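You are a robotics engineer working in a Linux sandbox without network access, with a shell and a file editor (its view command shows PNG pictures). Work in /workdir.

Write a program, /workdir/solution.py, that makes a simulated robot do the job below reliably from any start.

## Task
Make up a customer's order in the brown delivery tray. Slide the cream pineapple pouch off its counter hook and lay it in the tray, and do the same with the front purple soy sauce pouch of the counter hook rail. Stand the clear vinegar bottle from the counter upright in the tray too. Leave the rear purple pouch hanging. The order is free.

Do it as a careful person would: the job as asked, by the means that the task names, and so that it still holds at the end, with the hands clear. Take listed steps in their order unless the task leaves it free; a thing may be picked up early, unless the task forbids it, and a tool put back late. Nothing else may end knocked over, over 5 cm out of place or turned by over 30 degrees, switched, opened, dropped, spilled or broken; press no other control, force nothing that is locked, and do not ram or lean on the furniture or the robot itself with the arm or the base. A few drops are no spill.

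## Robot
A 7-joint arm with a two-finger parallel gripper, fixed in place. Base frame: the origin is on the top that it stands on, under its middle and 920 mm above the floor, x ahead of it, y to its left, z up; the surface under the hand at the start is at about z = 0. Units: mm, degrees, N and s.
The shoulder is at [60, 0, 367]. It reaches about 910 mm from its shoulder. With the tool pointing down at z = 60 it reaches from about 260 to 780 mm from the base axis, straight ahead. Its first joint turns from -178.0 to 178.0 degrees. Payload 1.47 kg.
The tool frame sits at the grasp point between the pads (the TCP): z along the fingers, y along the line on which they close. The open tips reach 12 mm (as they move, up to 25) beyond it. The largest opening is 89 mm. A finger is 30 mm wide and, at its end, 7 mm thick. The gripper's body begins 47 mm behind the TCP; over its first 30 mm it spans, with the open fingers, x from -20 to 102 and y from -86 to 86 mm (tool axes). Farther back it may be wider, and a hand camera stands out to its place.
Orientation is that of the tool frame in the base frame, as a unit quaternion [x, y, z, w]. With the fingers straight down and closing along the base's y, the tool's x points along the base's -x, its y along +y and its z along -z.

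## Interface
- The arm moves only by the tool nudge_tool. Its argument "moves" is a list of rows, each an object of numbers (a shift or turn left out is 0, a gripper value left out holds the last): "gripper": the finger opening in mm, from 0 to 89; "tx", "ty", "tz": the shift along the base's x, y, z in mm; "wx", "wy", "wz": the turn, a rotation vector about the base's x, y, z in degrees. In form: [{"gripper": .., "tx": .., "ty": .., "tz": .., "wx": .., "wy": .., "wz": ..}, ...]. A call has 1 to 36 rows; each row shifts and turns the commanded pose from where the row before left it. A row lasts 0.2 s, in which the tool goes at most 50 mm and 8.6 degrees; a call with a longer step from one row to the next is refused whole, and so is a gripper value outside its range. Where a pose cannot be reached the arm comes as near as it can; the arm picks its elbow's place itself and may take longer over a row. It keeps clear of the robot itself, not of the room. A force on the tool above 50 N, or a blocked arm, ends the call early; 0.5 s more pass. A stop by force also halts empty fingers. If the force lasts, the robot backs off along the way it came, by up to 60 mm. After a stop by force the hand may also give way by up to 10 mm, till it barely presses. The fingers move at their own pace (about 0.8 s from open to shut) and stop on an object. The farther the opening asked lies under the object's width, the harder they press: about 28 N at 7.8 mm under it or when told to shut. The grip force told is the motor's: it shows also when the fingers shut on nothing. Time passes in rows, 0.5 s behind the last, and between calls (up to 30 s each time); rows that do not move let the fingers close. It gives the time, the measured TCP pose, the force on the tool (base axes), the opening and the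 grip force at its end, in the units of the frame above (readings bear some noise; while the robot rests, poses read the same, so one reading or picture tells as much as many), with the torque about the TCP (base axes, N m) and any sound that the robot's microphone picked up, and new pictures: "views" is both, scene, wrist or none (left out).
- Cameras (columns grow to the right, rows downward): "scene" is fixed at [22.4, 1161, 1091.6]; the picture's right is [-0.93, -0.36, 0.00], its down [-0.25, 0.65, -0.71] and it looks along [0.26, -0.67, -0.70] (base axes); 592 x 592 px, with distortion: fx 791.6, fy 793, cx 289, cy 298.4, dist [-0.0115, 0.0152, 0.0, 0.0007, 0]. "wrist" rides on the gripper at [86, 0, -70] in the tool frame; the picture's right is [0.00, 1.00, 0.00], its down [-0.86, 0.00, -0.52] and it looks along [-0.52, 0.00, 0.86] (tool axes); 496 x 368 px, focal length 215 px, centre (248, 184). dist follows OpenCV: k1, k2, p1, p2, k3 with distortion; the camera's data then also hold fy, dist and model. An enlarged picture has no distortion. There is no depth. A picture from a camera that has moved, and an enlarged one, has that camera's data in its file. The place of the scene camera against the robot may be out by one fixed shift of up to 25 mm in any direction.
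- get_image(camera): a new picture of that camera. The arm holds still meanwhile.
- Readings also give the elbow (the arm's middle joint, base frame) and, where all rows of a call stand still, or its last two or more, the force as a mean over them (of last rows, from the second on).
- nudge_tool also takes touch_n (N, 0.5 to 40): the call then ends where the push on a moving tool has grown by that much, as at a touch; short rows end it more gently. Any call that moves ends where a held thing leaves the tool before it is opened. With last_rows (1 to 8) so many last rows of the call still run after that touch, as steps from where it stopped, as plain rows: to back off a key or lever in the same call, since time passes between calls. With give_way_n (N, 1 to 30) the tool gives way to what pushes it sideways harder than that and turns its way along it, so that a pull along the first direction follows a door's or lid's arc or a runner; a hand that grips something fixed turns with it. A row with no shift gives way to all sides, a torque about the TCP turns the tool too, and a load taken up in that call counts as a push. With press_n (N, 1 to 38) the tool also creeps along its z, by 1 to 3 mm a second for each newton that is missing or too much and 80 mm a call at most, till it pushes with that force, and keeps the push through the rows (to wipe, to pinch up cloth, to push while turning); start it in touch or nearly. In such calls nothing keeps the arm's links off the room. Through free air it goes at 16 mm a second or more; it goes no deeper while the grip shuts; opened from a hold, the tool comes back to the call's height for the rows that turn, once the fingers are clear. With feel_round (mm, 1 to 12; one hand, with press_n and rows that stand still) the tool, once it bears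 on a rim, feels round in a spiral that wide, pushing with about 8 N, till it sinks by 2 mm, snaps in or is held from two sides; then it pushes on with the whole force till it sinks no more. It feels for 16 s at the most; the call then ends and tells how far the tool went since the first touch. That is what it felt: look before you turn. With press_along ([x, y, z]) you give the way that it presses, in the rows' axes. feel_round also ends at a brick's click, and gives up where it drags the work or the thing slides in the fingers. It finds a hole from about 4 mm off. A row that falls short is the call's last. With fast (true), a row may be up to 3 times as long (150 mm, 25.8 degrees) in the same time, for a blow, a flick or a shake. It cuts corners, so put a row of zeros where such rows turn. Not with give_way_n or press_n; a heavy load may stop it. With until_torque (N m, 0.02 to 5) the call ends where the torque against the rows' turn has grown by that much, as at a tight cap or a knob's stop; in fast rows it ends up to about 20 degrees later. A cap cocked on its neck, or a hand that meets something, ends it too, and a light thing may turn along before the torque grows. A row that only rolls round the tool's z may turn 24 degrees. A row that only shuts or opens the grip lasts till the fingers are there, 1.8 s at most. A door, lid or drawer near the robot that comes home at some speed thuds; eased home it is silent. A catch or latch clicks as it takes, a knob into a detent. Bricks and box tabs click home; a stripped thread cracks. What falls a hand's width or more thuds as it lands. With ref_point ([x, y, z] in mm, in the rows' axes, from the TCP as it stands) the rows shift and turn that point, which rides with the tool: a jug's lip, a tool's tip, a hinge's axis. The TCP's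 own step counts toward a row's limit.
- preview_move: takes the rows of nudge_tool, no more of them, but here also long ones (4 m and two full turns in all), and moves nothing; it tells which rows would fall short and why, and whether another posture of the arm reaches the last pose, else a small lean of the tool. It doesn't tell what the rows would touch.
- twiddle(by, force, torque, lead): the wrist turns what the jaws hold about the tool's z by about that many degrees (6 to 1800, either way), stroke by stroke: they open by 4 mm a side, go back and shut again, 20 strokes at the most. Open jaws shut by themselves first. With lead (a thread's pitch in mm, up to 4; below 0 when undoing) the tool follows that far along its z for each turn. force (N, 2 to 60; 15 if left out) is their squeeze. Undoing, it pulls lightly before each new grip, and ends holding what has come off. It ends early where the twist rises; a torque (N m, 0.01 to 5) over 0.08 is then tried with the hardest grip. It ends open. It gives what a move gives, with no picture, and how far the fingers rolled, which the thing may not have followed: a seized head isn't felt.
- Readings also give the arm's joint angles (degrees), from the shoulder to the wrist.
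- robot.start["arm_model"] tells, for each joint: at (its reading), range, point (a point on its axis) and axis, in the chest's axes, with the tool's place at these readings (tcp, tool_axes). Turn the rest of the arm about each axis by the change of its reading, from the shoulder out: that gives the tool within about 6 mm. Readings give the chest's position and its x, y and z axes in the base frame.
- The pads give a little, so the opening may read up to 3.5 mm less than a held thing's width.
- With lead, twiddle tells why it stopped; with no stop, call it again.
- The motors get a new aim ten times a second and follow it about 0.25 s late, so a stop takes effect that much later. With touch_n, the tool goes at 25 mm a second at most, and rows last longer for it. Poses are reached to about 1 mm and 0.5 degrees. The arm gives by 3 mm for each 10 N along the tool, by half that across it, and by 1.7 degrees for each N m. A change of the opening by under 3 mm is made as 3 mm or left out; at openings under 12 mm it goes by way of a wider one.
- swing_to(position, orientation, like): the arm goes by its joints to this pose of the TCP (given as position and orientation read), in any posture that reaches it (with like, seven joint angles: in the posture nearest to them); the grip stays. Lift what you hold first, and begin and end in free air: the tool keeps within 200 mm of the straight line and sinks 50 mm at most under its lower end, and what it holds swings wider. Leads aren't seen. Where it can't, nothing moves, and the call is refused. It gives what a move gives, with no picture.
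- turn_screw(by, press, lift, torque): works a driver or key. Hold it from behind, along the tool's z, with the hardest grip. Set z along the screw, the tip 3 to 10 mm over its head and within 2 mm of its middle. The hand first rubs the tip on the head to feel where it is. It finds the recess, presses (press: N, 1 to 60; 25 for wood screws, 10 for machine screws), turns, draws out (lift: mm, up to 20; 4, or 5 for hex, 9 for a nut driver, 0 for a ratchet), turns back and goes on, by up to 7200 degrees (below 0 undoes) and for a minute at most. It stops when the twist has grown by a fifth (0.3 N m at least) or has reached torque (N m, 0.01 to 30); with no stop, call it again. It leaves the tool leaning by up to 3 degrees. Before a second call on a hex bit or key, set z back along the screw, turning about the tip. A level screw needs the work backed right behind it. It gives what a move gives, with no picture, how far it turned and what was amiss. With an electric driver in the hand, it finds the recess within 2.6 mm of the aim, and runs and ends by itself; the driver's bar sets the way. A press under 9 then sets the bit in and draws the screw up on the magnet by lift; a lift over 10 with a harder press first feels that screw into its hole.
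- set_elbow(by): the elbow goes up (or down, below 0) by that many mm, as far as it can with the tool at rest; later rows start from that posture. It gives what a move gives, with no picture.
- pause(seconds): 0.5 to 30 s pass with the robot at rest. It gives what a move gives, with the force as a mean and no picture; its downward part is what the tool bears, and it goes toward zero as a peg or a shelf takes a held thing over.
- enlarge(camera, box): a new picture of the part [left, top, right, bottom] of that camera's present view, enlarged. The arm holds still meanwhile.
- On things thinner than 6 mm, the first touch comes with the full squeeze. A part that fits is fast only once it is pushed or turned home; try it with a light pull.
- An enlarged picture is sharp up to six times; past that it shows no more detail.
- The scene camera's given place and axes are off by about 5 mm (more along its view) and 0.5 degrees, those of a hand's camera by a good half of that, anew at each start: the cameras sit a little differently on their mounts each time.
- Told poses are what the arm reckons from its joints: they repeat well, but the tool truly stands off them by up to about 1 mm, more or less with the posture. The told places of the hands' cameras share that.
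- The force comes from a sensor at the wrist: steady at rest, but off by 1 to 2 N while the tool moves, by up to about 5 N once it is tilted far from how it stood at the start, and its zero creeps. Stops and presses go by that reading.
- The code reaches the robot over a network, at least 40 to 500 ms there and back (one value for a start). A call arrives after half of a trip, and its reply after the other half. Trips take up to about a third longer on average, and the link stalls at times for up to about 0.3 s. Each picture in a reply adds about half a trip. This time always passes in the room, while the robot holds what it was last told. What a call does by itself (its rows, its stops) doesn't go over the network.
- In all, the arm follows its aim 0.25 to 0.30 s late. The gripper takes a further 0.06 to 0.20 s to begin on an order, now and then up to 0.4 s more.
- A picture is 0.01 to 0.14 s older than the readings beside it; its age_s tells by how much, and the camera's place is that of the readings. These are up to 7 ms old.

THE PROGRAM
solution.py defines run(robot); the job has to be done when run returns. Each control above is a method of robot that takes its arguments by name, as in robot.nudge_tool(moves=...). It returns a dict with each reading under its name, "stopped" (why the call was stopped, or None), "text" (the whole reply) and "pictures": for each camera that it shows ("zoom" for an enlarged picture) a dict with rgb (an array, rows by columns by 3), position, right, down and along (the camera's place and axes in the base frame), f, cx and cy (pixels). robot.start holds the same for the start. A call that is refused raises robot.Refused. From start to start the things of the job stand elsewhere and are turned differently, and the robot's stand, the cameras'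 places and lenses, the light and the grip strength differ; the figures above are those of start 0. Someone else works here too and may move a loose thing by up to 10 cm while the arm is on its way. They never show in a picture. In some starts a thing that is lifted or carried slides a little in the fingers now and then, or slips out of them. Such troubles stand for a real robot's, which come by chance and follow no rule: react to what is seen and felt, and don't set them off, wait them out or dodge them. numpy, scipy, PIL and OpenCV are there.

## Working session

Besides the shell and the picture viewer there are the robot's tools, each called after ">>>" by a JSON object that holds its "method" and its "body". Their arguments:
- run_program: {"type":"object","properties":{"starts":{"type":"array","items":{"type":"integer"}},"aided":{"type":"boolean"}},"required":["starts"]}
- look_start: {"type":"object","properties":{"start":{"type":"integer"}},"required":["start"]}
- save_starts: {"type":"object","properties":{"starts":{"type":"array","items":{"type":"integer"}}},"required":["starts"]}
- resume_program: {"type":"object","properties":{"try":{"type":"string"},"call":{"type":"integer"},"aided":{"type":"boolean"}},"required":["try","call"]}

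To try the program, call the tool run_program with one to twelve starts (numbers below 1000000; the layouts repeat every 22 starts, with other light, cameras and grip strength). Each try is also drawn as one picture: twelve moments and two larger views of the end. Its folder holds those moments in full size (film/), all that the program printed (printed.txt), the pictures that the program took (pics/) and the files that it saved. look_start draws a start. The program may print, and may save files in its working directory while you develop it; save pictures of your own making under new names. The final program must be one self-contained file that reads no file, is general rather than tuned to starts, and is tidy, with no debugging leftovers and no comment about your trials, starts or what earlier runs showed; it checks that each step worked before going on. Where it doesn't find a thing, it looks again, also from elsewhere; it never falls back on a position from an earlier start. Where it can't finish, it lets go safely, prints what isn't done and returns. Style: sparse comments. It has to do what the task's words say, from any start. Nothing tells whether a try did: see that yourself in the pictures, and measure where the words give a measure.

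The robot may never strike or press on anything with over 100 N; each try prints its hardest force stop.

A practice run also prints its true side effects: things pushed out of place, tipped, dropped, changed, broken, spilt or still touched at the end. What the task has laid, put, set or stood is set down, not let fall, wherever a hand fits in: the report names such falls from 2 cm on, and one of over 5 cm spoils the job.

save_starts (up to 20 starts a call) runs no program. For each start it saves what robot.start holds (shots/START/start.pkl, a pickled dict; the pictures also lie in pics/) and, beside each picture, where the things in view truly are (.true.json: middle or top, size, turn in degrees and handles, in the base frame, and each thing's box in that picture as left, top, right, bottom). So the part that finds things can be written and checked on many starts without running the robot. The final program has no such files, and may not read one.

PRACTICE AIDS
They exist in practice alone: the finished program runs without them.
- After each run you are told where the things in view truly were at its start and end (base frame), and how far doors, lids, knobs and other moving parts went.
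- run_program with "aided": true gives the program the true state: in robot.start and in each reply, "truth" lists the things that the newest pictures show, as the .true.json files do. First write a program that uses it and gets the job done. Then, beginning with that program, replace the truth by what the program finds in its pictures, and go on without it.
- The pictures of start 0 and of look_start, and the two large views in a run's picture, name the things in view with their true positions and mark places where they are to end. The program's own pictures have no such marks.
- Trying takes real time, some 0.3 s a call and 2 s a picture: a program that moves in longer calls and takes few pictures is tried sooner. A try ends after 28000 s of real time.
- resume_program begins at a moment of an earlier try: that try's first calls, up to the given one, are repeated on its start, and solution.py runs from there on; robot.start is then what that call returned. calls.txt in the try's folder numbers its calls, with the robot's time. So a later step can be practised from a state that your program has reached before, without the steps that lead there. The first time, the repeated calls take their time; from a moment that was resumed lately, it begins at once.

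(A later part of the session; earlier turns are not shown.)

```bash
cd /workdir && ls . src tmp runs && wc -l src/* tmp/*.py && cat src/a_geom.py src/b_model.py
```

```text
.:
pics
runs
shots
solution.py
src
start0
tmp

runs:
003_start4
004_start13
005_start9
006_start0
007_start9
008_start9

src:
a_geom.py
b_model.py
c_world.py
d_plan.py
e_arm.py

tmp:
aided1.py
aided2.py
dbg.py
dev.py
k.py
lib0.py
m.py
mont.py
off.py
ov.py
pr.sh
scene_a.png
scene_b.png
t1.py
top.py
truthworld.py
v.png
wrist_a.png
wrist_b.png
   98 src/a_geom.py
  126 src/b_model.py
   83 src/c_world.py
  283 src/d_plan.py
   52 src/e_arm.py
   28 tmp/aided1.py
   17 tmp/aided2.py
   20 tmp/dbg.py
   15 tmp/dev.py
   12 tmp/k.py
   78 tmp/lib0.py
    9 tmp/m.py
   20 tmp/mont.py
   25 tmp/off.py
   20 tmp/ov.py
   22 tmp/t1.py
   11 tmp/top.py
   12 tmp/truthworld.py
  931 total
"""Makes up the order: the vinegar bottle, the front soy pouch and the pineapple pouch go into the tray."""
from itertools import product

import cv2
import numpy as np
from scipy import ndimage, optimize
from scipy.sparse import csgraph
from scipy.spatial.transform import Rotation

UP = np.array([0.0, 0.0, 1.0])


class Trouble(Exception):
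    """A step did not work."""


# ---------------------------------------------------------------- geometry

def unit(v):
    v = np.asarray(v, float)
    return v / np.linalg.norm(v, axis=-1, keepdims=True)


def heading(degrees):
    return np.array([np.cos(np.radians(degrees)), np.sin(np.radians(degrees)), 0.0])


def azimuth(v):
    return np.degrees(np.arctan2(v[1], v[0]))


def turn(axis, degrees):
    return Rotation.from_rotvec(unit(axis) * np.radians(degrees)).as_matrix()


def axes(z, y):
    z = unit(z)
    y = unit(y - z * np.dot(y, z))
    return np.column_stack([np.cross(y, z), y, z])


def pose(position, rotation=None):
    T = np.eye(4)
    T[:3, 3] = position
    if rotation is not None:
        T[:3, :3] = rotation
    return T


def shifted(T, by):
    T = T.copy()
    T[..., :3, 3] += by
    return T


def apply(T, points):
    return np.asarray(points, float) @ np.swapaxes(T[..., :3, :3], -1, -2) + (
        T[:3, 3] if T.ndim == 2 else T[..., None, :3, 3])


def difference(A, B):
    """Shift (mm) and rotation vector (rad), in base axes, that take pose A to pose B."""
    R = B[..., :3, :3] @ np.swapaxes(A[..., :3, :3], -1, -2)
    return B[..., :3, 3] - A[..., :3, 3], Rotation.from_matrix(R).as_rotvec()


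def between(A, B, share):
    shift, spin = difference(A, B)
    T = shifted(A, shift * share)
    T[..., :3, :3] = Rotation.from_rotvec(spin * share).as_matrix() @ A[..., :3, :3]
    return T


def box(T, half, radius=0.0):
    """An obstacle: a box with half sizes `half` at pose T, grown by `radius`."""
    return T, np.asarray(half, float), radius


def rod(a, b, radius):
    a, b = np.asarray(a, float), np.asarray(b, float)
    return box(pose((a + b) / 2, axes(b - a, np.array([0.3, 0.8, 0.1]))), (0, 0, np.linalg.norm(b - a) / 2), radius)


def gap(balls, radii, obstacles):
    """Least distance from each set of balls to the obstacles."""
    least = np.full(balls.shape[:-2], 1e3)
    for T, half, radius in obstacles:
        d = np.abs((balls - T[:3, 3]) @ T[:3, :3]) - half
        outside = np.maximum(d, 0)
        distance = np.sqrt(np.einsum('...i,...i', outside, outside)) - radius - radii
        least = np.minimum(least, distance.min(-1))
    return least


def ball_grid(xs, ys, zs, radius):
    return np.array([(x, y, z, radius) for x, y, z in product(xs, ys, zs)], float)


# ---------------------------------------------------------------- model of the robot

CAMERA_IN_TOOL = pose((86, 0, -70), axes((-0.5165, 0, 0.8563), np.array([-0.8563, 0, -0.5165])))
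ROBOT_STAND = [box(pose((0, 48, 50)), (142, 192, 52)), rod((-100, 172, 100), (-100, 172, 1000), 36),
               rod((60, 0, 100), (60, 0, 370), 68)]


def tip_reach(opening):
    """How far the finger tips stand beyond the TCP."""
    return 25 - 13 * (opening / 89) ** 2.2


def finger_balls(opening):
    y, z = opening / 2, tip_reach(opening)
    return np.vstack([ball_grid((-10, 0, 10), (-y - 3.5, y + 3.5), (z - 4,), 4.5),
                      ball_grid((-8, 8), (-y - 6, y + 6), (z - 17, z - 31), 8)])


def hand_balls(opening):
    y, z = opening / 2, tip_reach(opening)
    wide = 39 + 0.4 * opening
    return np.vstack([ball_grid((0,), (-y - 10, y + 10), (z - 49,), 15),
                      ball_grid((0,), (-wide, wide), (z - 73, z - 85), 14),
                      ball_grid((0,), (-32, 0, 32), (-70,), 22),
                      ball_grid((-6, 6), (-22, 22), (-95, -124), 31),
                      [(-40, 0, -105, 22), (92, 0, -76, 25), (66, 0, -106, 14), (48, 0, -124, 16),
                       (0, 0, -165, 46), (0, -50, -168, 16)]])


class Model:
    """Kinematics and a ball model of the arm; works on whole batches of postures (radians)."""

    def __init__(self, start):
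        m = start['arm_model']
        chest = np.array(start['chest position'])
        self.limits = np.radians(m['range'])
        self.axis, self.point = unit(m['axis']), np.array(m['point']) + chest
        tool = pose(m['tcp'] + chest, Rotation.from_matrix(np.array(m['tool_axes']).T).as_matrix())
        # Re-express the chain about the posture with all joints at zero.
        straight = self.links(-np.radians(m['at']))
        self.tool = straight[6] @ tool
        self.point = np.array([apply(T, p) for T, p in zip(straight, self.point)])
        self.axis = np.array([T[:3, :3] @ a for T, a in zip(straight, self.axis)])
        shoulder, elbow, wrist, flange = self.point[[1, 3, 5, 6]]
        self.arm_balls = [(1, shoulder + (0, 0, 110), 80), (1, shoulder + (0, 0, 190), 62),
                          (2, elbow - (25, 0, 40), 66), (3, elbow + (0, 35, 0), 62), (3, elbow - (0, 35, 0), 62),
                          (3, wrist - (-15, 0, 285), 68), (3, wrist - (0, 0, 220), 52),
                          (4, wrist - (0, 0, 160), 50), (4, wrist - (0, 30, 118), 48),
                          (4, wrist - (0, 62, 65), 40), (4, wrist - (0, 52, 0), 44),
                          (5, wrist + (0, 8, 0), 50), (5, flange - (0, 0, 98), 48), (5, flange - (0, 0, 55), 46)]

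    def links(self, q):
        q = np.asarray(q, float)
        T, chain = np.eye(4), []
        for i, (axis, point) in enumerate(zip(self.axis, self.point)):
            K = np.cross(np.eye(3), axis)
            angle = q[..., i, None, None]
            step = np.zeros(q.shape[:-1] + (4, 4))
            step[..., :3, :3] = np.eye(3) + np.sin(angle) * K + (1 - np.cos(angle)) * (K @ K)
            step[..., :3, 3] = point - step[..., :3, :3] @ point
            step[..., 3, 3] = 1
            T = T @ step
            chain.append(T)
        return chain

    def tcp(self, q):
        return self.links(q)[6] @ self.tool

    def solve(self, goal, q, rounds):
        """Least-norm steps toward the goal poses, as the arm itself takes them."""
        for k in range(rounds + 1):
            chain = self.links(q)
            T = chain[6] @ self.tool
            shift, spin = difference(T, goal)
            error = np.concatenate([shift / 300, spin], -1)
            if k == rounds:
                return q, np.linalg.norm(error, axis=-1) < 0.004
            axis = np.stack([L[:, :3, :3] @ a for L, a in zip(chain, self.axis)], 1)
            point = np.stack([L[:, :3, :3] @ p + L[:, :3, 3] for L, p in zip(chain, self.point)], 1)
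            J = np.concatenate([np.cross(axis, T[:, None, :3, 3] - point) / 300, axis], -1)
            step = (J @ np.linalg.solve(np.swapaxes(J, 1, 2) @ J + 1e-3 * np.eye(6), error[..., None]))[..., 0]
            step /= np.maximum(1, np.abs(step).max(-1, keepdims=True) / 0.35)
            q = np.clip(q + step, *self.limits.T)

    def postures(self, goals):
        """Elbow-up postures that reach the goals: (index of the goal, posture)."""
        wrist = goals[:, :3, 3] - 247 * goals[:, :3, 2] - self.point[1]
        reach = np.clip(np.linalg.norm(wrist, axis=1), 200, 620)
        seeds = []
        for swivel, flip in product((-0.7, 0, 0.7), (False, True)):
            q = np.zeros((len(goals), 7))
            inner = np.arccos(reach / 650)
            q[:, 0] = np.arctan2(wrist[:, 1], wrist[:, 0]) - 0.8 * swivel
            q[:, 1] = np.arctan2(np.hypot(wrist[:, 0], wrist[:, 1]), wrist[:, 2]) - inner - 0.18
            q[:, 2] = swivel
            q[:, 3] = 2 * inner + 0.4
            M = np.swapaxes(self.links(q)[3][:, :3, :3], 1, 2) @ goals[:, :3, :3] @ self.tool[:3, :3].T
            sign = -1 if flip else 1
            q[:, 4] = np.arctan2(sign * M[:, 1, 2], sign * M[:, 0, 2])
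            q[:, 5] = sign * np.arccos(np.clip(M[:, 2, 2], -1, 1))
            q[:, 6] = np.arctan2(sign * M[:, 2, 1], -sign * M[:, 2, 0])
            seeds.append(np.clip(q, *self.limits.T))
        index = np.tile(np.arange(len(goals)), len(seeds))
        q, reached = self.solve(goals[index], np.vstack(seeds), 12)
        return index[reached], q[reached]

    def comfort(self, q):
        """Degrees to the nearest joint limit, stretched elbow or straight wrist."""
        spare = np.minimum(q - self.limits[:, 0], self.limits[:, 1] - q).min(-1)
        return np.degrees(np.minimum(spare, np.minimum(q[..., 3] - 0.5, np.abs(q[..., 5]) - 0.1)))

    def clearance(self, q, opening, obstacles, load=None, near=()):
        """Least gap of the robot and its load to the obstacles; the fingers and load may touch those in `near`."""
        chain = self.links(q)
        T = chain[6] @ self.tool
        arm = np.stack([chain[i][..., :3, :3] @ p + chain[i][..., :3, 3] for i, p, _ in self.arm_balls], -2)
        arm_radii = np.array([r for _, _, r in self.arm_balls], float)
        hand, ends = hand_balls(opening), finger_balls(opening)
        if load is not None:
            ends = np.vstack([ends, load])
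        everything = list(obstacles) + list(near)
        return np.min([gap(arm, arm_radii + 8, everything), gap(arm[..., 7:, :], arm_radii[7:], ROBOT_STAND),
                       gap(apply(T, hand[:, :3]), hand[:, 3], everything + ROBOT_STAND),
                       gap(apply(T, ends[:, :3]), ends[:, 3], list(obstacles) + ROBOT_STAND)], 0)
```

```bash
cd /workdir && cat src/c_world.py src/d_plan.py
```

```text
# ---------------------------------------------------------------- the things and where they are

TRAY_HALF, TRAY_RIM, TRAY_FLOOR = np.array([117.5, 235.0]), 40.0, 4.0
BOTTLE_RADIUS, CAP_MIDDLE, CAP_WIDTH = 34.5, 183.5, 31.0
BAR_LOW, BAR_HIGH, BAR_THICK = 285.0, 315.0, 12.0
WIRE_LENGTH, TIP_LENGTH, TIP_BEND = 172.0, 19.0, 31.0
# Pouch axes: x through it, y across, z toward its top. It hangs rolled about x.
POUCHES = {'soy': dict(half=np.array([13, 43, 92.5]), hole=np.array([0, -35, 85.0]), roll=-18.0),
           'pineapple': dict(half=np.array([11, 52.5, 75]), hole=np.array([0, 0, 68.0]), roll=0.0)}


def pouch_box(name, T):
    half = POUCHES[name]['half']
    return box(T, half - half[0], half[0])


def pouch_balls(name, T):
    thick, wide, high = POUCHES[name]['half']
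    balls = ball_grid((0,), np.linspace(8 - wide, wide - 8, 4), np.linspace(8 - high, high - 8, 6), thick)
    return np.column_stack([apply(T, balls[:, :3]), balls[:, 3]])


def bottle_balls(T):
    balls = np.array([(0, 0, z, BOTTLE_RADIUS + 1) for z in (35, 60, 90, 120)]
                     + [(*(26 * heading(a)[:2]), 9, 9) for a in range(0, 360, 45)])
    return np.column_stack([apply(T, balls[:, :3]), balls[:, 3]])


class World:
    """What is known of the counter. The rail's x points to the window, its y along the bar."""

    def __init__(self):
        self.rail = self.posts = self.tray = self.bottle = None
        self.hooks = {}      # name: root, bend and tip of the wire
        self.hanging = {}    # name: pose
        self.lying = {}
        self.rear = None

    def hang(self, name, hole):
        R = self.rail[:3, :3] @ turn((1, 0, 0), POUCHES[name]['roll'])
        return pose(hole - R @ POUCHES[name]['hole'], R)

    def fixtures(self):
        def block(x, y, z):
            low, high = np.array([x, y, z], float).T
            return box(self.rail @ pose((low + high) / 2), (high - low) / 2)

        a, b = self.posts
        found = [block((-900, 200), (a - 900, b + 900), (-100, 0)), block((72, 300), (a - 900, b + 900), (0, 1500)),
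                 block((0, BAR_THICK), (a - 20, b + 20), (BAR_LOW, BAR_HIGH))]
        for y, way in ((a, -1), (b, 1)):
            found.append(block((10, 40), (y - 14, y + 14), (0, BAR_HIGH + 6)))
            # Past the rail's ends the counter isn't surveyed: the arm stays high there.
            beyond = sorted((y + way * 230, y + way * 900))
            found += [block((-720, 72), beyond, (0, 160 if way < 0 else 260)), block((-40, 72), beyond, (0, 600))]
        for root, bend, tip in self.hooks.values():
            found += [rod(root, bend, 3), rod(bend, tip, 3), box(pose(root, self.rail[:3, :3]) @ pose((7, 0, 12)), (12, 16, 35))]
        return found

    def rim(self):
        x, y = TRAY_HALF - 3
        return ([box(self.tray @ pose((s * x, 0, TRAY_RIM / 2)), (3, y, TRAY_RIM / 2)) for s in (-1, 1)]
                + [box(self.tray @ pose((0, s * y, TRAY_RIM / 2)), (x, 3, TRAY_RIM / 2)) for s in (-1, 1)]
                + [box(self.tray, (x, y, TRAY_FLOOR))])

    def thing(self, name):
        if name == 'bottle' and self.bottle is not None:
            return [rod(apply(self.bottle, 30 * UP), apply(self.bottle, 122 * UP), BOTTLE_RADIUS),
                    rod(apply(self.bottle, 150 * UP), apply(self.bottle, 180 * UP), 17)]
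        if name == 'rear' and self.rear is not None:
            return [pouch_box('soy', self.rear)]
        return [pouch_box(name, place[name]) for place in (self.hanging, self.lying) if name in place]

    def obstacles(self, *but):
        things = [b for name in ('bottle', 'rear', *POUCHES) if name not in but for b in self.thing(name)]
        return self.fixtures() + self.rim() + things

    def in_tray(self, points):
        """How far the points lie inside the tray's walls."""
        local = apply(np.linalg.inv(self.tray), points)
        return (TRAY_HALF - 6 - np.abs(local[..., :2])).min(-1)


# ---------------------------------------------------------------- planning

POUCH_OPENING, LAY_OPENING, CAP_OPENING = 24.0, 28.0, 60.0
CARRY_HEIGHT = 54.0


class Leg:
    """A straight piece of motion: where it ends for each candidate, and what it has to keep clear of."""

    def __init__(self, ends, opening, obstacles, near=(), load=None, margin=4.0):
        self.ends, self.opening, self.margin = np.asarray(ends), opening, margin
        self.obstacles, self.near, self.load = obstacles, near, load


class Batch:
    """Candidate motions; those that can't be reached or would hit something drop out."""

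    def __init__(self, model, index, q):
        self.model, self.index, self.q = model, index, q
        self.marks = np.zeros((len(q), 0, 7))
        self.spare, self.ease = np.full(len(q), 30.0), np.full(len(q), 25.0)

    def keep(self, which):
        for name in ('index', 'q', 'marks', 'spare', 'ease'):
            setattr(self, name, getattr(self, name)[which])

    def mark(self):
        self.marks = np.concatenate([self.marks, self.q[:, None]], 1)
        return self

    def back_to(self, mark):
        self.q = self.marks[:, mark]
        return self

    def run(self, *legs):
        for leg in legs:
            if not len(self.q):
                break
            shift, spin = difference(self.model.tcp(self.q), leg.ends[self.index])
            steps = int(max(np.linalg.norm(shift, axis=1).max() / 35, np.linalg.norm(spin, axis=1).max() / 0.17)) + 1
            for left in range(steps, 0, -1):
                goal = between(self.model.tcp(self.q), leg.ends[self.index], 1 / left)
                q, reached = self.model.solve(goal, self.q, 3)
                reached &= np.abs(q - self.q).max(1) < 0.5
                self.q = q
                spare = self.model.clearance(q, leg.opening, leg.obstacles, leg.load, leg.near) - leg.margin
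                self.spare, self.ease = np.minimum(self.spare, spare), np.minimum(self.ease, self.model.comfort(q))
                self.keep(reached & (self.spare > 0) & (self.ease > 3))
                if not len(self.q):
                    break
        return self

    def ranked(self, costs, q_now, mark):
        """Order of the candidates, counting tight places and the way from the present posture to a mark."""
        way = np.degrees(np.abs(self.marks[:, mark] - q_now)) @ (1, 1, 1, 1, 0.6, 0.6, 0.3)
        return np.argsort(costs[self.index] + 0.03 * way + 120 / (self.spare + 4) + 100 / (self.ease + 2))


def candidates(model, leg):
    """All postures that reach the leg's ends without a collision."""
    hand = hand_balls(leg.opening)
    free = np.flatnonzero(gap(apply(leg.ends, hand[:, :3]), hand[:, 3], [*leg.obstacles, *leg.near]) > leg.margin)
    if not len(free):
        return Batch(model, free, np.zeros((0, 7)))
    index, q = model.postures(leg.ends[free])
    return Batch(model, free[index], q).run(leg)


def route(model, start, goal, opening, obstacles, load=None):
    """Postures that lead from start to goal by straight joint moves clear of the obstacles, or None."""
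    rng = np.random.default_rng(0)
    ends = np.array([start, goal])
    at_ends = model.clearance(ends, opening, obstacles, load)
    mixed = np.r_[np.zeros(20), np.ones(20), rng.random(60)][:, None]
    seeds = start + (goal - start) * mixed
    aims = model.tcp(seeds)
    aims = shifted(aims, rng.normal(0, 70, (100, 3)) + UP * rng.uniform(0, 250, (100, 1)))
    vias = model.solve(aims, seeds, 5)[0]
    nodes = np.vstack([ends, vias[model.clearance(vias, opening, obstacles, load) > 35]])
    length = np.linalg.norm((nodes[:, None] - nodes) * (1, 1, 1, 1, 0.6, 0.6, 0.3), axis=-1) + 0.15
    cleared = set()
    for _ in range(250):
        distance, before = csgraph.dijkstra(length, indices=0, return_predecessors=True)
        if not np.isfinite(distance[1]):
            break
        path = [1]
        while path[0] != 0:
            path.insert(0, before[path[0]])
        for a, b in zip(path, path[1:]):
            if (a, b) in cleared:
                continue
            qs = np.linspace(nodes[a], nodes[b], int(np.abs(nodes[b] - nodes[a]).max() / 0.035) + 2)
            away = np.linalg.norm(model.tcp(qs)[:, None, :3, 3] - model.tcp(ends)[:, :3, 3], axis=-1)
            needed = np.minimum(25, (at_ends - 2 + 0.12 * away).min(1))
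            if (model.clearance(qs, opening, obstacles, load) < needed).any():
                length[a, b] = length[b, a] = 0
                break
            cleared.add((a, b))
        else:
            return nodes[path[1:]]
    return None


def first_routed(model, batch, costs, q_now, mark, opening, obstacles, load=None):
    """The best candidate to whose marked posture a way leads: (its number, the way)."""
    if len(batch.q):
        for k in batch.ranked(costs, q_now, mark)[:12]:
            way = route(model, q_now, batch.marks[k, mark], opening, obstacles, load)
            if way is not None:
                return batch.index[k], way
    raise Trouble('no free way for the arm')


def backed(T, distance):
    return shifted(T, -distance * T[..., :3, 2])


def slide_path(world, name, held):
    """Tool poses that lead the pouch's hole along the wire, up its bent end and well clear of the tip."""
    root, bend, tip = world.hooks[name]
    T = world.hanging[name]
    out, ramp = unit(bend - root), unit(tip - bend)
    hole = apply(T, POUCHES[name]['hole'])
    run = out * ((bend - hole) @ out)
    stations = ((0.4 * run, 2, 0), (run - 25 * out, 2, 0), (run, 2, 14), (run + 0.5 * TIP_LENGTH * ramp, 3, 24),
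                (run + (TIP_LENGTH + 12) * ramp, 5, 24), (run + (TIP_LENGTH + 50) * ramp, 14, 10))
    return [pose(hole + by + lift * UP, turn(np.cross(out, UP), lean)) @ shifted(T, -hole) @ np.linalg.inv(held)
            for by, lift, lean in stations]


def pouch_approach(world, name, held, twist):
    """Tool poses before and at a grip, turned about the finger tips so that the wrist stays away from the rail."""
    T = world.hanging[name]
    square = T @ np.linalg.inv(held)
    tips = apply(square, (0, 0, tip_reach(0)))
    grip = pose(tips, turn(np.cross(square[:3, 2], T[:3, 0]), twist)) @ pose(-tips) @ square
    return shifted(grip, -70 * square[:3, 2]), grip


def pinch(name, side, pitch, offset, flip):
    """A pouch's pose in the tool when the pads hold its top right next to the hole, or None if they'd miss it."""
    shape = POUCHES[name]
    upright = turn((1, 0, 0), -shape['roll'])
    z = upright @ (0, -side * np.cos(np.radians(pitch)), -np.sin(np.radians(pitch)))
    beside = upright @ (0, side * np.sin(np.radians(pitch)), -np.cos(np.radians(pitch)))
    pad = np.array([a * z + b * beside for a, b in product(range(-38, 0, 4), range(-14, 15, 4))])
    for past in range(8, 37, 4):
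        tips = shape['hole'] + offset * beside + past * z
        if (np.abs(tips + pad) < shape['half']).all(1).mean() > 0.8:
            return np.linalg.inv(pose(tips - tip_reach(0) * z, axes(z, np.array([flip, 0, 0]))))
    return None


def plan_pouch_grip(model, world, name, q_now, opening):
    """A pinch on the pouch's top: (the pouch's pose in the tool, twist, way)."""
    options, costs = [], []
    for side, pitch, offset, flip in product((-1, 1), range(20, 91, 7), (27, 35), (-1, 1)):
        held = pinch(name, side, pitch, offset, flip)
        for twist in (0, 8, 16, 24, 32) if held is not None else ():
            options.append((held, twist))
            costs.append(0.35 * twist + 0.2 * abs(pitch - 70) + 0.5 * offset)
    befores, grips = np.swapaxes([pouch_approach(world, name, *option) for option in options], 0, 1)
    slides = np.array([slide_path(world, name, held) for held, _ in options])
    rest, near = world.obstacles(name, 'rear'), world.thing('rear')
    batch = candidates(model, Leg(grips, POUCH_OPENING, rest, near)).mark()
    batch.run(Leg(befores, POUCH_OPENING, rest, near)).mark().back_to(0)
    batch.run(*(Leg(slides[:, k], 2, rest, near, margin=0) for k in range(slides.shape[1])))
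    i, way = first_routed(model, batch, np.array(costs), q_now, 1, opening, world.obstacles())
    return *options[i], way


def drape(name, held, flat, slope):
    """Tool poses that set a hanging pouch's foot down and then lay it over into the pose `flat`."""
    half = POUCHES[name]['half']
    tool = flat @ np.linalg.inv(held)
    pads = apply(tool, (0, 0, 12))
    along = unit(2 * unit(pads - flat[:3, 3]) - tool[:3, 2])
    hinge = np.cross(along, UP)
    length = (pads - flat[:3, 3]) @ along + 0.92 * np.abs(along @ flat[:3, :3]) @ half
    foot = np.array([*(pads - length * along)[:2], TRAY_FLOOR])
    poses = []
    for lean, bend, rise in ((90, 90, 50), (90, 90, 4), (68, 78, 4), (45, (78 + slope) / 2, 6), (24, slope, 10), (0, slope, 28)):
        at = foot + turn(hinge, lean) @ along * (length - 8 * (0 < lean < 90) - 12 * (lean == 0)) + rise * UP
        poses.append(pose(at, turn(hinge, bend)) @ pose(-pads) @ tool)
    return poses


def plan_lay(model, world, name, held, q_now):
    """Where to lay a pouch that is at `held` in the tool: (tool poses, pose to withdraw to, flat pose, way)."""
    half = POUCHES[name]['half']
    corners = np.array([(0, y * half[1], z * half[2]) for y, z in product((-1, 1), repeat=2)])
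    others = [b for other in ('bottle', *POUCHES) if other != name for b in world.thing(other)]
    home = unit((world.tray[:3, 3] - model.point[0]) * (1, 1, 0))
    turns = [turn(UP, yaw) @ turn((0, 1, 0), 90 * face) for yaw, face in product(range(0, 360, 15), (-1, 1))]
    flats = world.tray @ np.array([pose((x, y, TRAY_FLOOR + half[0]), R)
                                   for x, y, R in product(range(-45, 46, 15), range(-165, 166, 15), turns)])
    outline = pouch_balls(name, np.eye(4))
    room = np.minimum(world.in_tray(apply(flats, corners)).min(1), gap(apply(flats, outline[:, :3]), outline[:, 3], others))
    flats, room = flats[room > 10], room[room > 10]
    if not len(flats):
        raise Trouble('no room in the tray')
    wish = 200 / np.minimum(room, 35) - 0.03 * (flats[:, :3, 3] @ home)
    best = np.argsort(wish + np.random.default_rng(0).uniform(0, 8, len(wish)))[:200]
    options = list(product(best, (50, 65)))
    paths = np.array([drape(name, held, flats[k], slope) for k, slope in options])
    costs = np.array([wish[k] + 0.1 * slope for k, slope in options])
    outs = backed(paths[:, -1], 45)
    everything = world.obstacles(name)
    batch = candidates(model, Leg(paths[:, -1], LAY_OPENING, everything)).mark()
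    batch.run(*(Leg(paths[:, k], 2, everything) for k in range(paths.shape[1] - 2, -1, -1))).mark().back_to(0)
    batch.run(Leg(outs, LAY_OPENING, everything), Leg(shifted(outs, 60 * UP), LAY_OPENING, everything))
    i, way = first_routed(model, batch, costs, q_now, 1, 2, everything, pouch_balls(name, held))
    return paths[i], outs[i], flats[options[i][0]], way


def plan_carry(model, world, held, q):
    """A low, level way for the bottle into a corner of the tray: (cost, tool poses, the bottle's place)."""
    start = model.tcp(q)
    foot = start @ held
    load, everything = bottle_balls(held), world.obstacles('bottle')
    spots = apply(world.tray, [(x, y, TRAY_FLOOR) for x, y in product((-55, 0, 55), (-172, -86, 0, 86, 172))])
    others = [b for name in POUCHES for b in world.thing(name)]
    spots = spots[gap(spots[:, None] + 12 * UP, BOTTLE_RADIUS + 12, others) > 0]
    wish = -0.06 * np.linalg.norm((spots - model.point[0])[:, :2], axis=1) + 0.08 * spots @ world.rail[:3, 0]
    spots, wish = spots[np.argsort(wish)[:5]], np.sort(wish)[:5]
    pulls = [np.zeros(3)] + [-d * world.rail[:3, :3] @ heading(a) for d in (120, 240) for a in (-50, 0, 50)]
    paths, costs, places = [], [], []
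    for (spot, cost), pull, lift, yaw in product(zip(spots, wish), pulls, (12, CARRY_HEIGHT), range(-120, 121, 30)):
        def carried(position, height, angle):
            return pose((*position[:2], height), turn(UP, angle) @ foot[:3, :3]) @ np.linalg.inv(held)

        via = foot[:3, 3] + pull
        paths.append([carried(foot[:3, 3], max(lift, foot[2, 3]), 0), carried(via, lift, 0), carried(via, CARRY_HEIGHT, 0),
                      carried(spot, CARRY_HEIGHT, yaw), carried(spot, TRAY_FLOOR + 8, yaw)])
        length = np.linalg.norm(pull) + np.linalg.norm(spot - via)
        costs.append(cost + 0.01 * length + 0.02 * abs(yaw) + 3 * (lift < CARRY_HEIGHT))
        places.append(spot)
    if not paths:
        return None
    paths, costs = np.array(paths), np.array(costs)
    batch = Batch(model, np.arange(len(paths)), np.tile(q, (len(paths), 1))).mark()
    batch.run(Leg(paths[:, 0], CAP_WIDTH, everything),
              *(Leg(paths[:, k], CAP_WIDTH, everything, load=load) for k in range(1, 5)))
    batch.run(Leg(backed(paths[:, 4], 70), CAP_OPENING, everything))
    if not len(batch.q):
        return None
    k = batch.ranked(costs, q, 0)[0]
    i = batch.index[k]
    return costs[i] + 120 / (batch.spare[k] + 4), paths[i], places[i]


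def cap_grip(foot, R):
    level = np.hypot(*R[:2, 2])
    return pose(foot + (CAP_MIDDLE + 3 * level) * UP - (9 - 4 * level) * R[:, 2], R)


def plan_bottle_grip(model, world, q_now, opening):
    """A grip on the cap, as steep as there is room for, from which the bottle can be carried to the tray."""
    grips, costs = [], []
    for pitch, yaw, flip in product((90, 75, 60, 45, 30, 15), range(0, 360, 15), (-1, 1)):
        z = heading(yaw) * np.cos(np.radians(pitch)) - UP * np.sin(np.radians(pitch))
        grips.append(cap_grip(world.bottle[:3, 3], axes(z, flip * heading(yaw + 90))))
        costs.append(0.08 * (90 - pitch))
    grips, costs = np.array(grips), np.array(costs)
    rest = world.obstacles('bottle')
    batch = candidates(model, Leg(grips, CAP_OPENING, rest, margin=7)).mark()
    batch.run(Leg(backed(grips, 70), CAP_OPENING, rest, margin=7)).mark().back_to(0)
    batch.run(Leg(shifted(grips, 15 * UP), CAP_WIDTH, rest, margin=7))
    tried = set()
    for k in batch.ranked(costs, q_now, 1) if len(batch.q) else ():
        i = batch.index[k]
        if i in tried:
            continue
        tried.add(i)
        if len(tried) > 25:
            break
        if plan_carry(model, world, np.linalg.inv(grips[i]) @ world.bottle, batch.marks[k, 0]):
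            way = route(model, q_now, batch.marks[k, 1], opening, world.obstacles())
            if way is not None:
                return grips[i], way
    raise Trouble('no free way to the bottle')
```

```bash
cd /workdir && cat src/e_arm.py tmp/dev.py tmp/truthworld.py tmp/aided2.py tmp/aided1.py tmp/pr.sh tmp/lib0.py tmp/off.py
```

```text
# ---------------------------------------------------------------- moving

class Arm:
    def __init__(self, robot):
        self.robot, self.model, self.reading = robot, Model(robot.start), robot.start

    @property
    def pose(self):
        return pose(self.reading['position'], Rotation.from_quat(self.reading['orientation']).as_matrix())

    @property
    def q(self):
        return np.radians(self.reading['joint angles'])

    @property
    def width(self):
        return self.reading['grip_width']

    def move(self, *poses, step=30.0, spin_step=6.0, **options):
        """Straight moves through the poses. Returns why the arm stopped early, or None."""
        rows, last = [], self.pose
        for T in poses:
            shift, spin = difference(last, T)
            spin, last = np.degrees(spin), T
            n = int(max(np.linalg.norm(shift) / step, np.linalg.norm(spin) / spin_step)) + 1
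            rows += [dict(zip(('tx', 'ty', 'tz', 'wx', 'wy', 'wz'), (np.r_[shift, spin] / n).tolist()))] * n
        for k in range(0, len(rows), 36):
            self.reading = self.robot.nudge_tool(moves=rows[k:k + 36], **options)
            log(self, 'move')  # DEV
            if self.reading['stopped']:
                return self.reading['stopped']
        return None

    def grip(self, opening):
        self.reading = self.robot.nudge_tool(moves=[{'gripper': float(opening)}])
        log(self, f'grip {opening}')  # DEV

    def swing(self, way):
        """Joint moves through the postures, in hops short enough to stay on the checked line."""
        for goal in way:
            start = self.q
            hops = int(np.abs((goal - start) * (1, 1, 1, 1, 0.7, 0.7, 0.3)).max() / 0.6) + 1
            for q in np.linspace(start, goal, hops + 1)[1:]:
                T = self.model.tcp(q)
                self.reading = self.robot.swing_to(position=T[:3, 3].tolist(), like=np.degrees(q).tolist(),
                                                   orientation=Rotation.from_matrix(T[:3, :3]).as_quat().tolist())
                log(self, f'swing dq {np.degrees(np.abs(self.q - q).max()):.1f}')  # DEV
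                if self.reading['stopped']:
                    return self.reading['stopped']
        return None


np.set_printoptions(precision=1,suppress=True,linewidth=170)
def log(arm,what):
    r=arm.reading
    extra=[l for l in r['text'].split('\n') if l.split(':')[0] not in ('time','position','orientation','ft_force','moment','grip_width','grip_force','joint angles','elbow','chest position','chest axes') and not l.startswith('joints allow')]
    print(f"  {r['time']:.1f} {what} p{r['position']} F{r['ft_force']} M{r['moment']} w{r['grip_width']}/{r['grip_force']}",' | '.join(extra)[:300])
def dproj(c,P):
    d=np.asarray(P,float)-c['position']; z=d@c['along']
    return np.stack([c['cx']+c['f']*(d@c['right'])/z,c['cy']+c.get('fy',c['f'])*(d@c['down'])/z],-1)
def snap(robot,P,r,cam='scene'):
    c=robot.start['pictures']['scene'] if cam=='scene' else robot.get_image(camera='wrist')['pictures']['wrist']
    u=dproj(c,P); h=c['f']*r/((np.asarray(P)-c['position'])@c['along']); H,W=c['rgb'].shape[:2]
    u=np.clip(u,h,(W-h,H-h))
    rep=robot.enlarge(camera=cam,box=[float(v) for v in (u[0]-h,u[1]-h,u[0]+h,u[1]+h)])
    if 'truth' in rep: print('    truth',[(t['name'][:9],t['centre'],t.get('yaw'),t.get('tilt')) for t in rep['truth'] if 'centre' in t and t['name'][:3] in ('soy','pin','vin','fir','thi','del')])
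    return rep
def truth_world(things):
    T={t['name']:t for t in things if 'centre' in t}
    pa=T['pineapple pouch']; yaw=round((pa['yaw']+89)/45)*45
    R=turn(UP,yaw); w=World()
    F=pose(np.array(pa['centre'])*(1,1,0)-R@(544,290,0),R); w.F=F
    w.rail=F@pose((575,0,0)); w.posts=(-50,670); w.tray=F@pose((240,320,0))
    w.bottle=pose(np.array(T['vinegar bottle']['centre'])*(1,1,0))
    for n,y,s,x in (('soy',590,2.3,508),('pineapple',290,3.2,544)):
        root=np.array([572,y,283.]); d=turn((0,1,0),s)@(-1,0,0); bend=root+d*WIRE_LENGTH; tip=bend+turn((0,1,0),TIP_BEND)@d*TIP_LENGTH
        w.hooks[n]=apply(F,[root,bend,tip]); w.hanging[n]=w.hang(n,apply(F,root+d*(572-x)))
        if n=='soy': w.rear=w.hang(n,apply(F,root+d*(572-543)))
    return w
def run(robot):
    arm=Arm(robot); M=arm.model; w=truth_world(robot.start['truth'])
    arm.grip(POUCH_OPENING)
    for n in ('soy','pineapple'):
        held,tw,way=plan_pouch_grip(M,w,n,arm.q,POUCH_OPENING); g=pouch_approach(w,n,held,tw)[1]; print(n,'twist',tw,np.linalg.inv(held)[:3,2:].T)
        arm.swing(way); arm.move(g,step=12); P=w.hanging[n][:3,3]+60*UP
        snap(robot,P,100); arm.grip(0); arm.reading=robot.pause(seconds=1); log(arm,'pause'); snap(robot,P,100)
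        for T in slide_path(w,n,held):
            arm.move(T,step=4,touch_n=10); snap(robot,T[:3,3]+10*UP,80)
        w.hanging.pop(n)
        lay,out,flat,way=plan_lay(M,w,n,held,arm.q); print('flat',flat[:3,3])
        arm.swing(way)
        for k,T in enumerate(lay[1:]):
            arm.move(T,step=12)
            if k!=1: snap(robot,flat[:3,3]+50*UP,150)
        arm.grip(LAY_OPENING)
        arm.move(out,step=8); snap(robot,flat[:3,3],150); arm.move(shifted(out,60*UP)); w.lying[n]=flat
def run(robot):
    arm=Arm(robot); M=arm.model; w=truth_world(robot.start['truth'])
    arm.grip(CAP_OPENING)
    g,way=plan_bottle_grip(M,w,arm.q,CAP_OPENING); arm.swing(way)
    for k in range(3):
        rep=snap(robot,apply(w.bottle,100*UP),130)
        t=[t for t in rep['truth'] if t['name']=='vinegar bottle']
        if not t or np.linalg.norm(t[0]['centre'][:2]-w.bottle[:2,3])<3: break
        print('BOTTLE MOVED'); w.bottle=pose(np.array(t[0]['centre'])*(1,1,0))
        g,way=plan_bottle_grip(M,w,arm.q,CAP_OPENING); arm.swing(way)
    arm.move(g,step=15); arm.grip(0); snap(robot,apply(w.bottle,130*UP),130)
    c,path,spot=plan_carry(M,w,np.linalg.inv(g)@w.bottle,arm.q)
    arm.move(path[0],step=10); arm.move(*path[1:],step=20,spin_step=4); snap(robot,spot+100*UP,130)
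    arm.move(shifted(path[-1],-16*UP),step=1.5,touch_n=3); arm.grip(CAP_OPENING); w.bottle=pose(spot)
    arm.move(backed(arm.pose,70)); arm.grip(POUCH_OPENING)
    for n in ('soy','pineapple'):
        held,tw,way=plan_pouch_grip(M,w,n,arm.q,POUCH_OPENING); g=twisted(w,n,held,tw); print(n,'twist',tw,np.linalg.inv(held)[:3,2:].T)
        arm.swing(way); arm.move(g,step=12); P=w.hanging[n][:3,3]+40*UP
        snap(robot,P,130); arm.grip(0); snap(robot,P,130)
        for T in slide_path(w,n,held):
            arm.move(T,step=6,touch_n=10); snap(robot,T[:3,3]+40*UP,100)
        w.hanging.pop(n)
        lay,out,flat,way=plan_lay(M,w,n,held,arm.q); print('flat',flat[:3,3])
        arm.swing(way); arm.move(shifted(lay,12*UP),step=15); arm.move(shifted(lay,-12*UP),step=1.5,touch_n=2)
        snap(robot,flat[:3,3],130); d=arm.pose[2,3]-lay[2,3]; print('dz',d)
        arm.grip(LAY_OPENING); snap(robot,flat[:3,3],130)
        arm.move(shifted(out,d*UP),step=6); snap(robot,flat[:3,3],130); arm.move(shifted(out,90*UP)); w.lying[n]=flat
        arm.grip(POUCH_OPENING)
#!/bin/bash
# compact print of a run's log
sed -e "s/('\(delivery \|third cou\|first cou\)', [^)]*), \?//g" -e "s/, ('\(delivery \|third cou\|first cou\)', [^)]*)//g" -e 's/\.0\b//g' -e 's/, None, None//g' -e 's/; the commanded pose now lies.*//' -e 's/mean force.*//' -e 's/ M\[[^]]*\]//' -e "s/'//g" -e 's/, /,/g' $1/printed.txt
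import numpy as np, cv2, pickle
from scipy.spatial.transform import Rotation as Rot
def unit(v):
    v=np.asarray(v,float); return v/np.linalg.norm(v)
def frame(z,x):
    z=unit(z); x=np.asarray(x,float); x=unit(x-z*(x@z)); return np.column_stack([x,np.cross(z,x),z])
def framey(z,y):
    z=unit(z); y=np.asarray(y,float); y=unit(y-z*(y@z)); return np.column_stack([np.cross(y,z),y,z])
class Arm:
    def __init__(s,robot):
        s.r=robot; s.last=robot.start; s.log=[]
    @property
    def p(s): return np.array(s.last['position'])
    @property
    def R(s): return Rot.from_quat(s.last['orientation']).as_matrix()
    def move(s,p=None,R=None,grip=None,step=40,turn=8,**kw):
        p=s.p if p is None else np.array(p,float); R=s.R if R is None else R
        d=p-s.p; w=np.degrees(Rot.from_matrix(R@s.R.T).as_rotvec())
        n=max(1,int(np.ceil(max(np.linalg.norm(d)/step,np.linalg.norm(w)/turn))))
        row=dict(zip(('tx','ty','tz','wx','wy','wz'),map(float,np.r_[d,w]/n)))
        if grip is not None: row['gripper']=grip
        while n>0:
            k=min(n,36); n-=k
            s.last=s.r.nudge_tool(moves=[row]*k,**kw)
            if s.last['stopped']: print('STOP',s.last['stopped']); break
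        print('at',s.last['position'],'want',np.round(p,1),'rot err',round(np.degrees(Rot.from_matrix(R@s.R.T).magnitude()),2),'F',s.last['ft_force'],'w',s.last['grip_width'],s.last['grip_force'],'q',s.last['joint angles'])
        return s.last
    def zoom(s,cam,box):
        r=s.r.enlarge(camera=cam,box=[float(b) for b in box]); return r['pictures']['zoom']
def proj(c,P):
    d=np.asarray(P,float)-c['position']; z=d@c['along']
    return np.stack([c['cx']+c['f']*(d@c['right'])/z,c['cy']+c.get('fy',c['f'])*(d@c['down'])/z],-1)
def around(c,P,r):
    u=proj(c,P); h=c['f']*r/((np.asarray(P)-c['position'])@c['along'])
    H,W=c['rgb'].shape[:2]
    return [max(0,u[0]-h),max(0,u[1]-h),min(W,u[0]+h),min(H,u[1]+h)]
class Kin:
    def __init__(s,start):
        m=start['arm_model']; o=np.array(start['chest position'])
        s.q0=np.radians(m['at']); s.lim=np.radians(m['range']); s.pt=np.array(m['point'])+o
        s.ax=np.array([unit(a) for a in m['axis']]); s.tcp=np.array(m['tcp'])+o; s.R0=Rot.from_matrix(np.array(m['tool_axes']).T).as_matrix()
    def fk(s,q):
        R=np.eye(3); t=np.zeros(3); P=[];A=[]
        for i in range(7):
            P.append(R@s.pt[i]+t); A.append(R@s.ax[i])
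            Ri=cv2.Rodrigues(s.ax[i]*(q[i]-s.q0[i]))[0]
            t=t+R@(s.pt[i]-Ri@s.pt[i]); R=R@Ri
        return R@s.tcp+t,R@s.R0,np.array(P),np.array(A)
    def ik(s,p,R,q,it=60):
        q=np.array(q,float)
        for _ in range(it):
            pp,RR,P,A=s.fk(q)
            e=np.r_[(p-pp)/300,cv2.Rodrigues(R@RR.T)[0].ravel()]
            if np.linalg.norm(e)<1e-3: return q,True
            J=np.vstack([np.cross(A,pp-P).T/300,A.T])
            d=J.T@np.linalg.solve(J@J.T+1e-3*np.eye(6),e)
            q=np.clip(q+d*min(1,0.3/np.abs(d).max()),s.lim[:,0],s.lim[:,1])
        return q,False
def lookat(eye,target,down):
    al=unit(np.asarray(target,float)-eye); d=np.asarray(down,float); d=unit(d-al*(d@al)); r=np.cross(d,al)
    C=np.column_stack([r,d,al]); Ct=np.column_stack([[0,1,0],[-0.8563,0,-0.5165],[-0.5165,0,0.8563]])
    R=Rot.from_matrix(C@Ct.T).as_matrix()
    return np.asarray(eye,float)-R@np.array([86,0,-70.]),R
def ray(c,u):
    u=np.asarray(u,float)
    d=np.asarray(c['along'])+np.multiply.outer((u[...,0]-c['cx'])/c['f'],c['right'])+np.multiply.outer((u[...,1]-c['cy'])/c.get('fy',c['f']),c['down'])
    return d/np.linalg.norm(d,axis=-1,keepdims=True)
def tri(*obs):
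    A=np.zeros((3,3));b=np.zeros(3)
    for c,u in obs:
        d=ray(c,u); M=np.eye(3)-np.outer(d,d); A+=M; b+=M@c['position']
    P=np.linalg.solve(A,b)
    return P,[round(float(np.linalg.norm(np.cross(P-c['position'],ray(c,u)))),1) for c,u in obs]
def load(path):
    import json
    c=json.load(open(path+'.json'))
    for k in('position','right','down','along'): c[k]=np.array(c[k])
    c['rgb']=cv2.imread(path+'.png')[:,:,::-1].copy(); return c
import pickle,json,time,sys
exec(''.join(open(f).read() for f in ('src/a_geom.py','src/b_model.py','src/c_world.py','src/d_plan.py','tmp/truthworld.py')))
np.set_printoptions(precision=0,suppress=True,linewidth=170)
def track(M,q,poses):
    q=q[None]
    for P in poses:
        for left in range(12,0,-1): q,ok=M.solve(between(M.tcp(q),P[None],1/left),q,3)
    return q[0]
def desc(w,T):
    L=np.linalg.inv(w.F)@T; z=L[:3,2]
    return f"p{L[:3,3]} az{azimuth(z):.0f} pitch{np.degrees(np.arcsin(-z[2])):.0f} cam{'up' if L[2,0]>0 else 'dn'}"
for s in map(int,sys.argv[1:]):
    d=pickle.load(open(f'shots/{s}/start.pkl','rb')); M=Model(d)
    w=truth_world(json.load(open(f'shots/{s}/pics/000_scene.true.json'))['things']); q=np.radians(d['joint angles'])
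    try:
        t=time.time(); g,way=plan_bottle_grip(M,w,q,60); q=track(M,way[-1],[g])
        c,path,spot=plan_carry(M,w,np.linalg.inv(g)@w.bottle,q); q=track(M,q,[*path,backed(path[-1],70)]); w.bottle=pose(spot)
        print(s,'bottle',desc(w,g),len(way),'->',desc(w,path[-1]),f'{time.time()-t:.1f}s')
        for n in ('soy','pineapple'):
            t=time.time(); held,tw,way=plan_pouch_grip(M,w,n,q,36); g=pouch_approach(w,n,held,tw)[1]; q=track(M,way[-1],[g,*slide_path(w,n,held)]); t1=time.time()-t
            w.hanging.pop(n)
            print('   ',n,tw,desc(w,g),len(way),np.degrees(way[-1]),f'{t1:.1f}s',end=' ')
            lay,out,flat,way2=plan_lay(M,w,n,held,q); q=track(M,way2[-1],[*lay,out,shifted(out,60*UP)]); w.lying[n]=flat
            print('->',desc(w,lay[-1]),len(way2),np.degrees(way2[-1]),f'{time.time()-t-t1:.1f}s')
    except Trouble as e: print(s,'TROUBLE',e)
```

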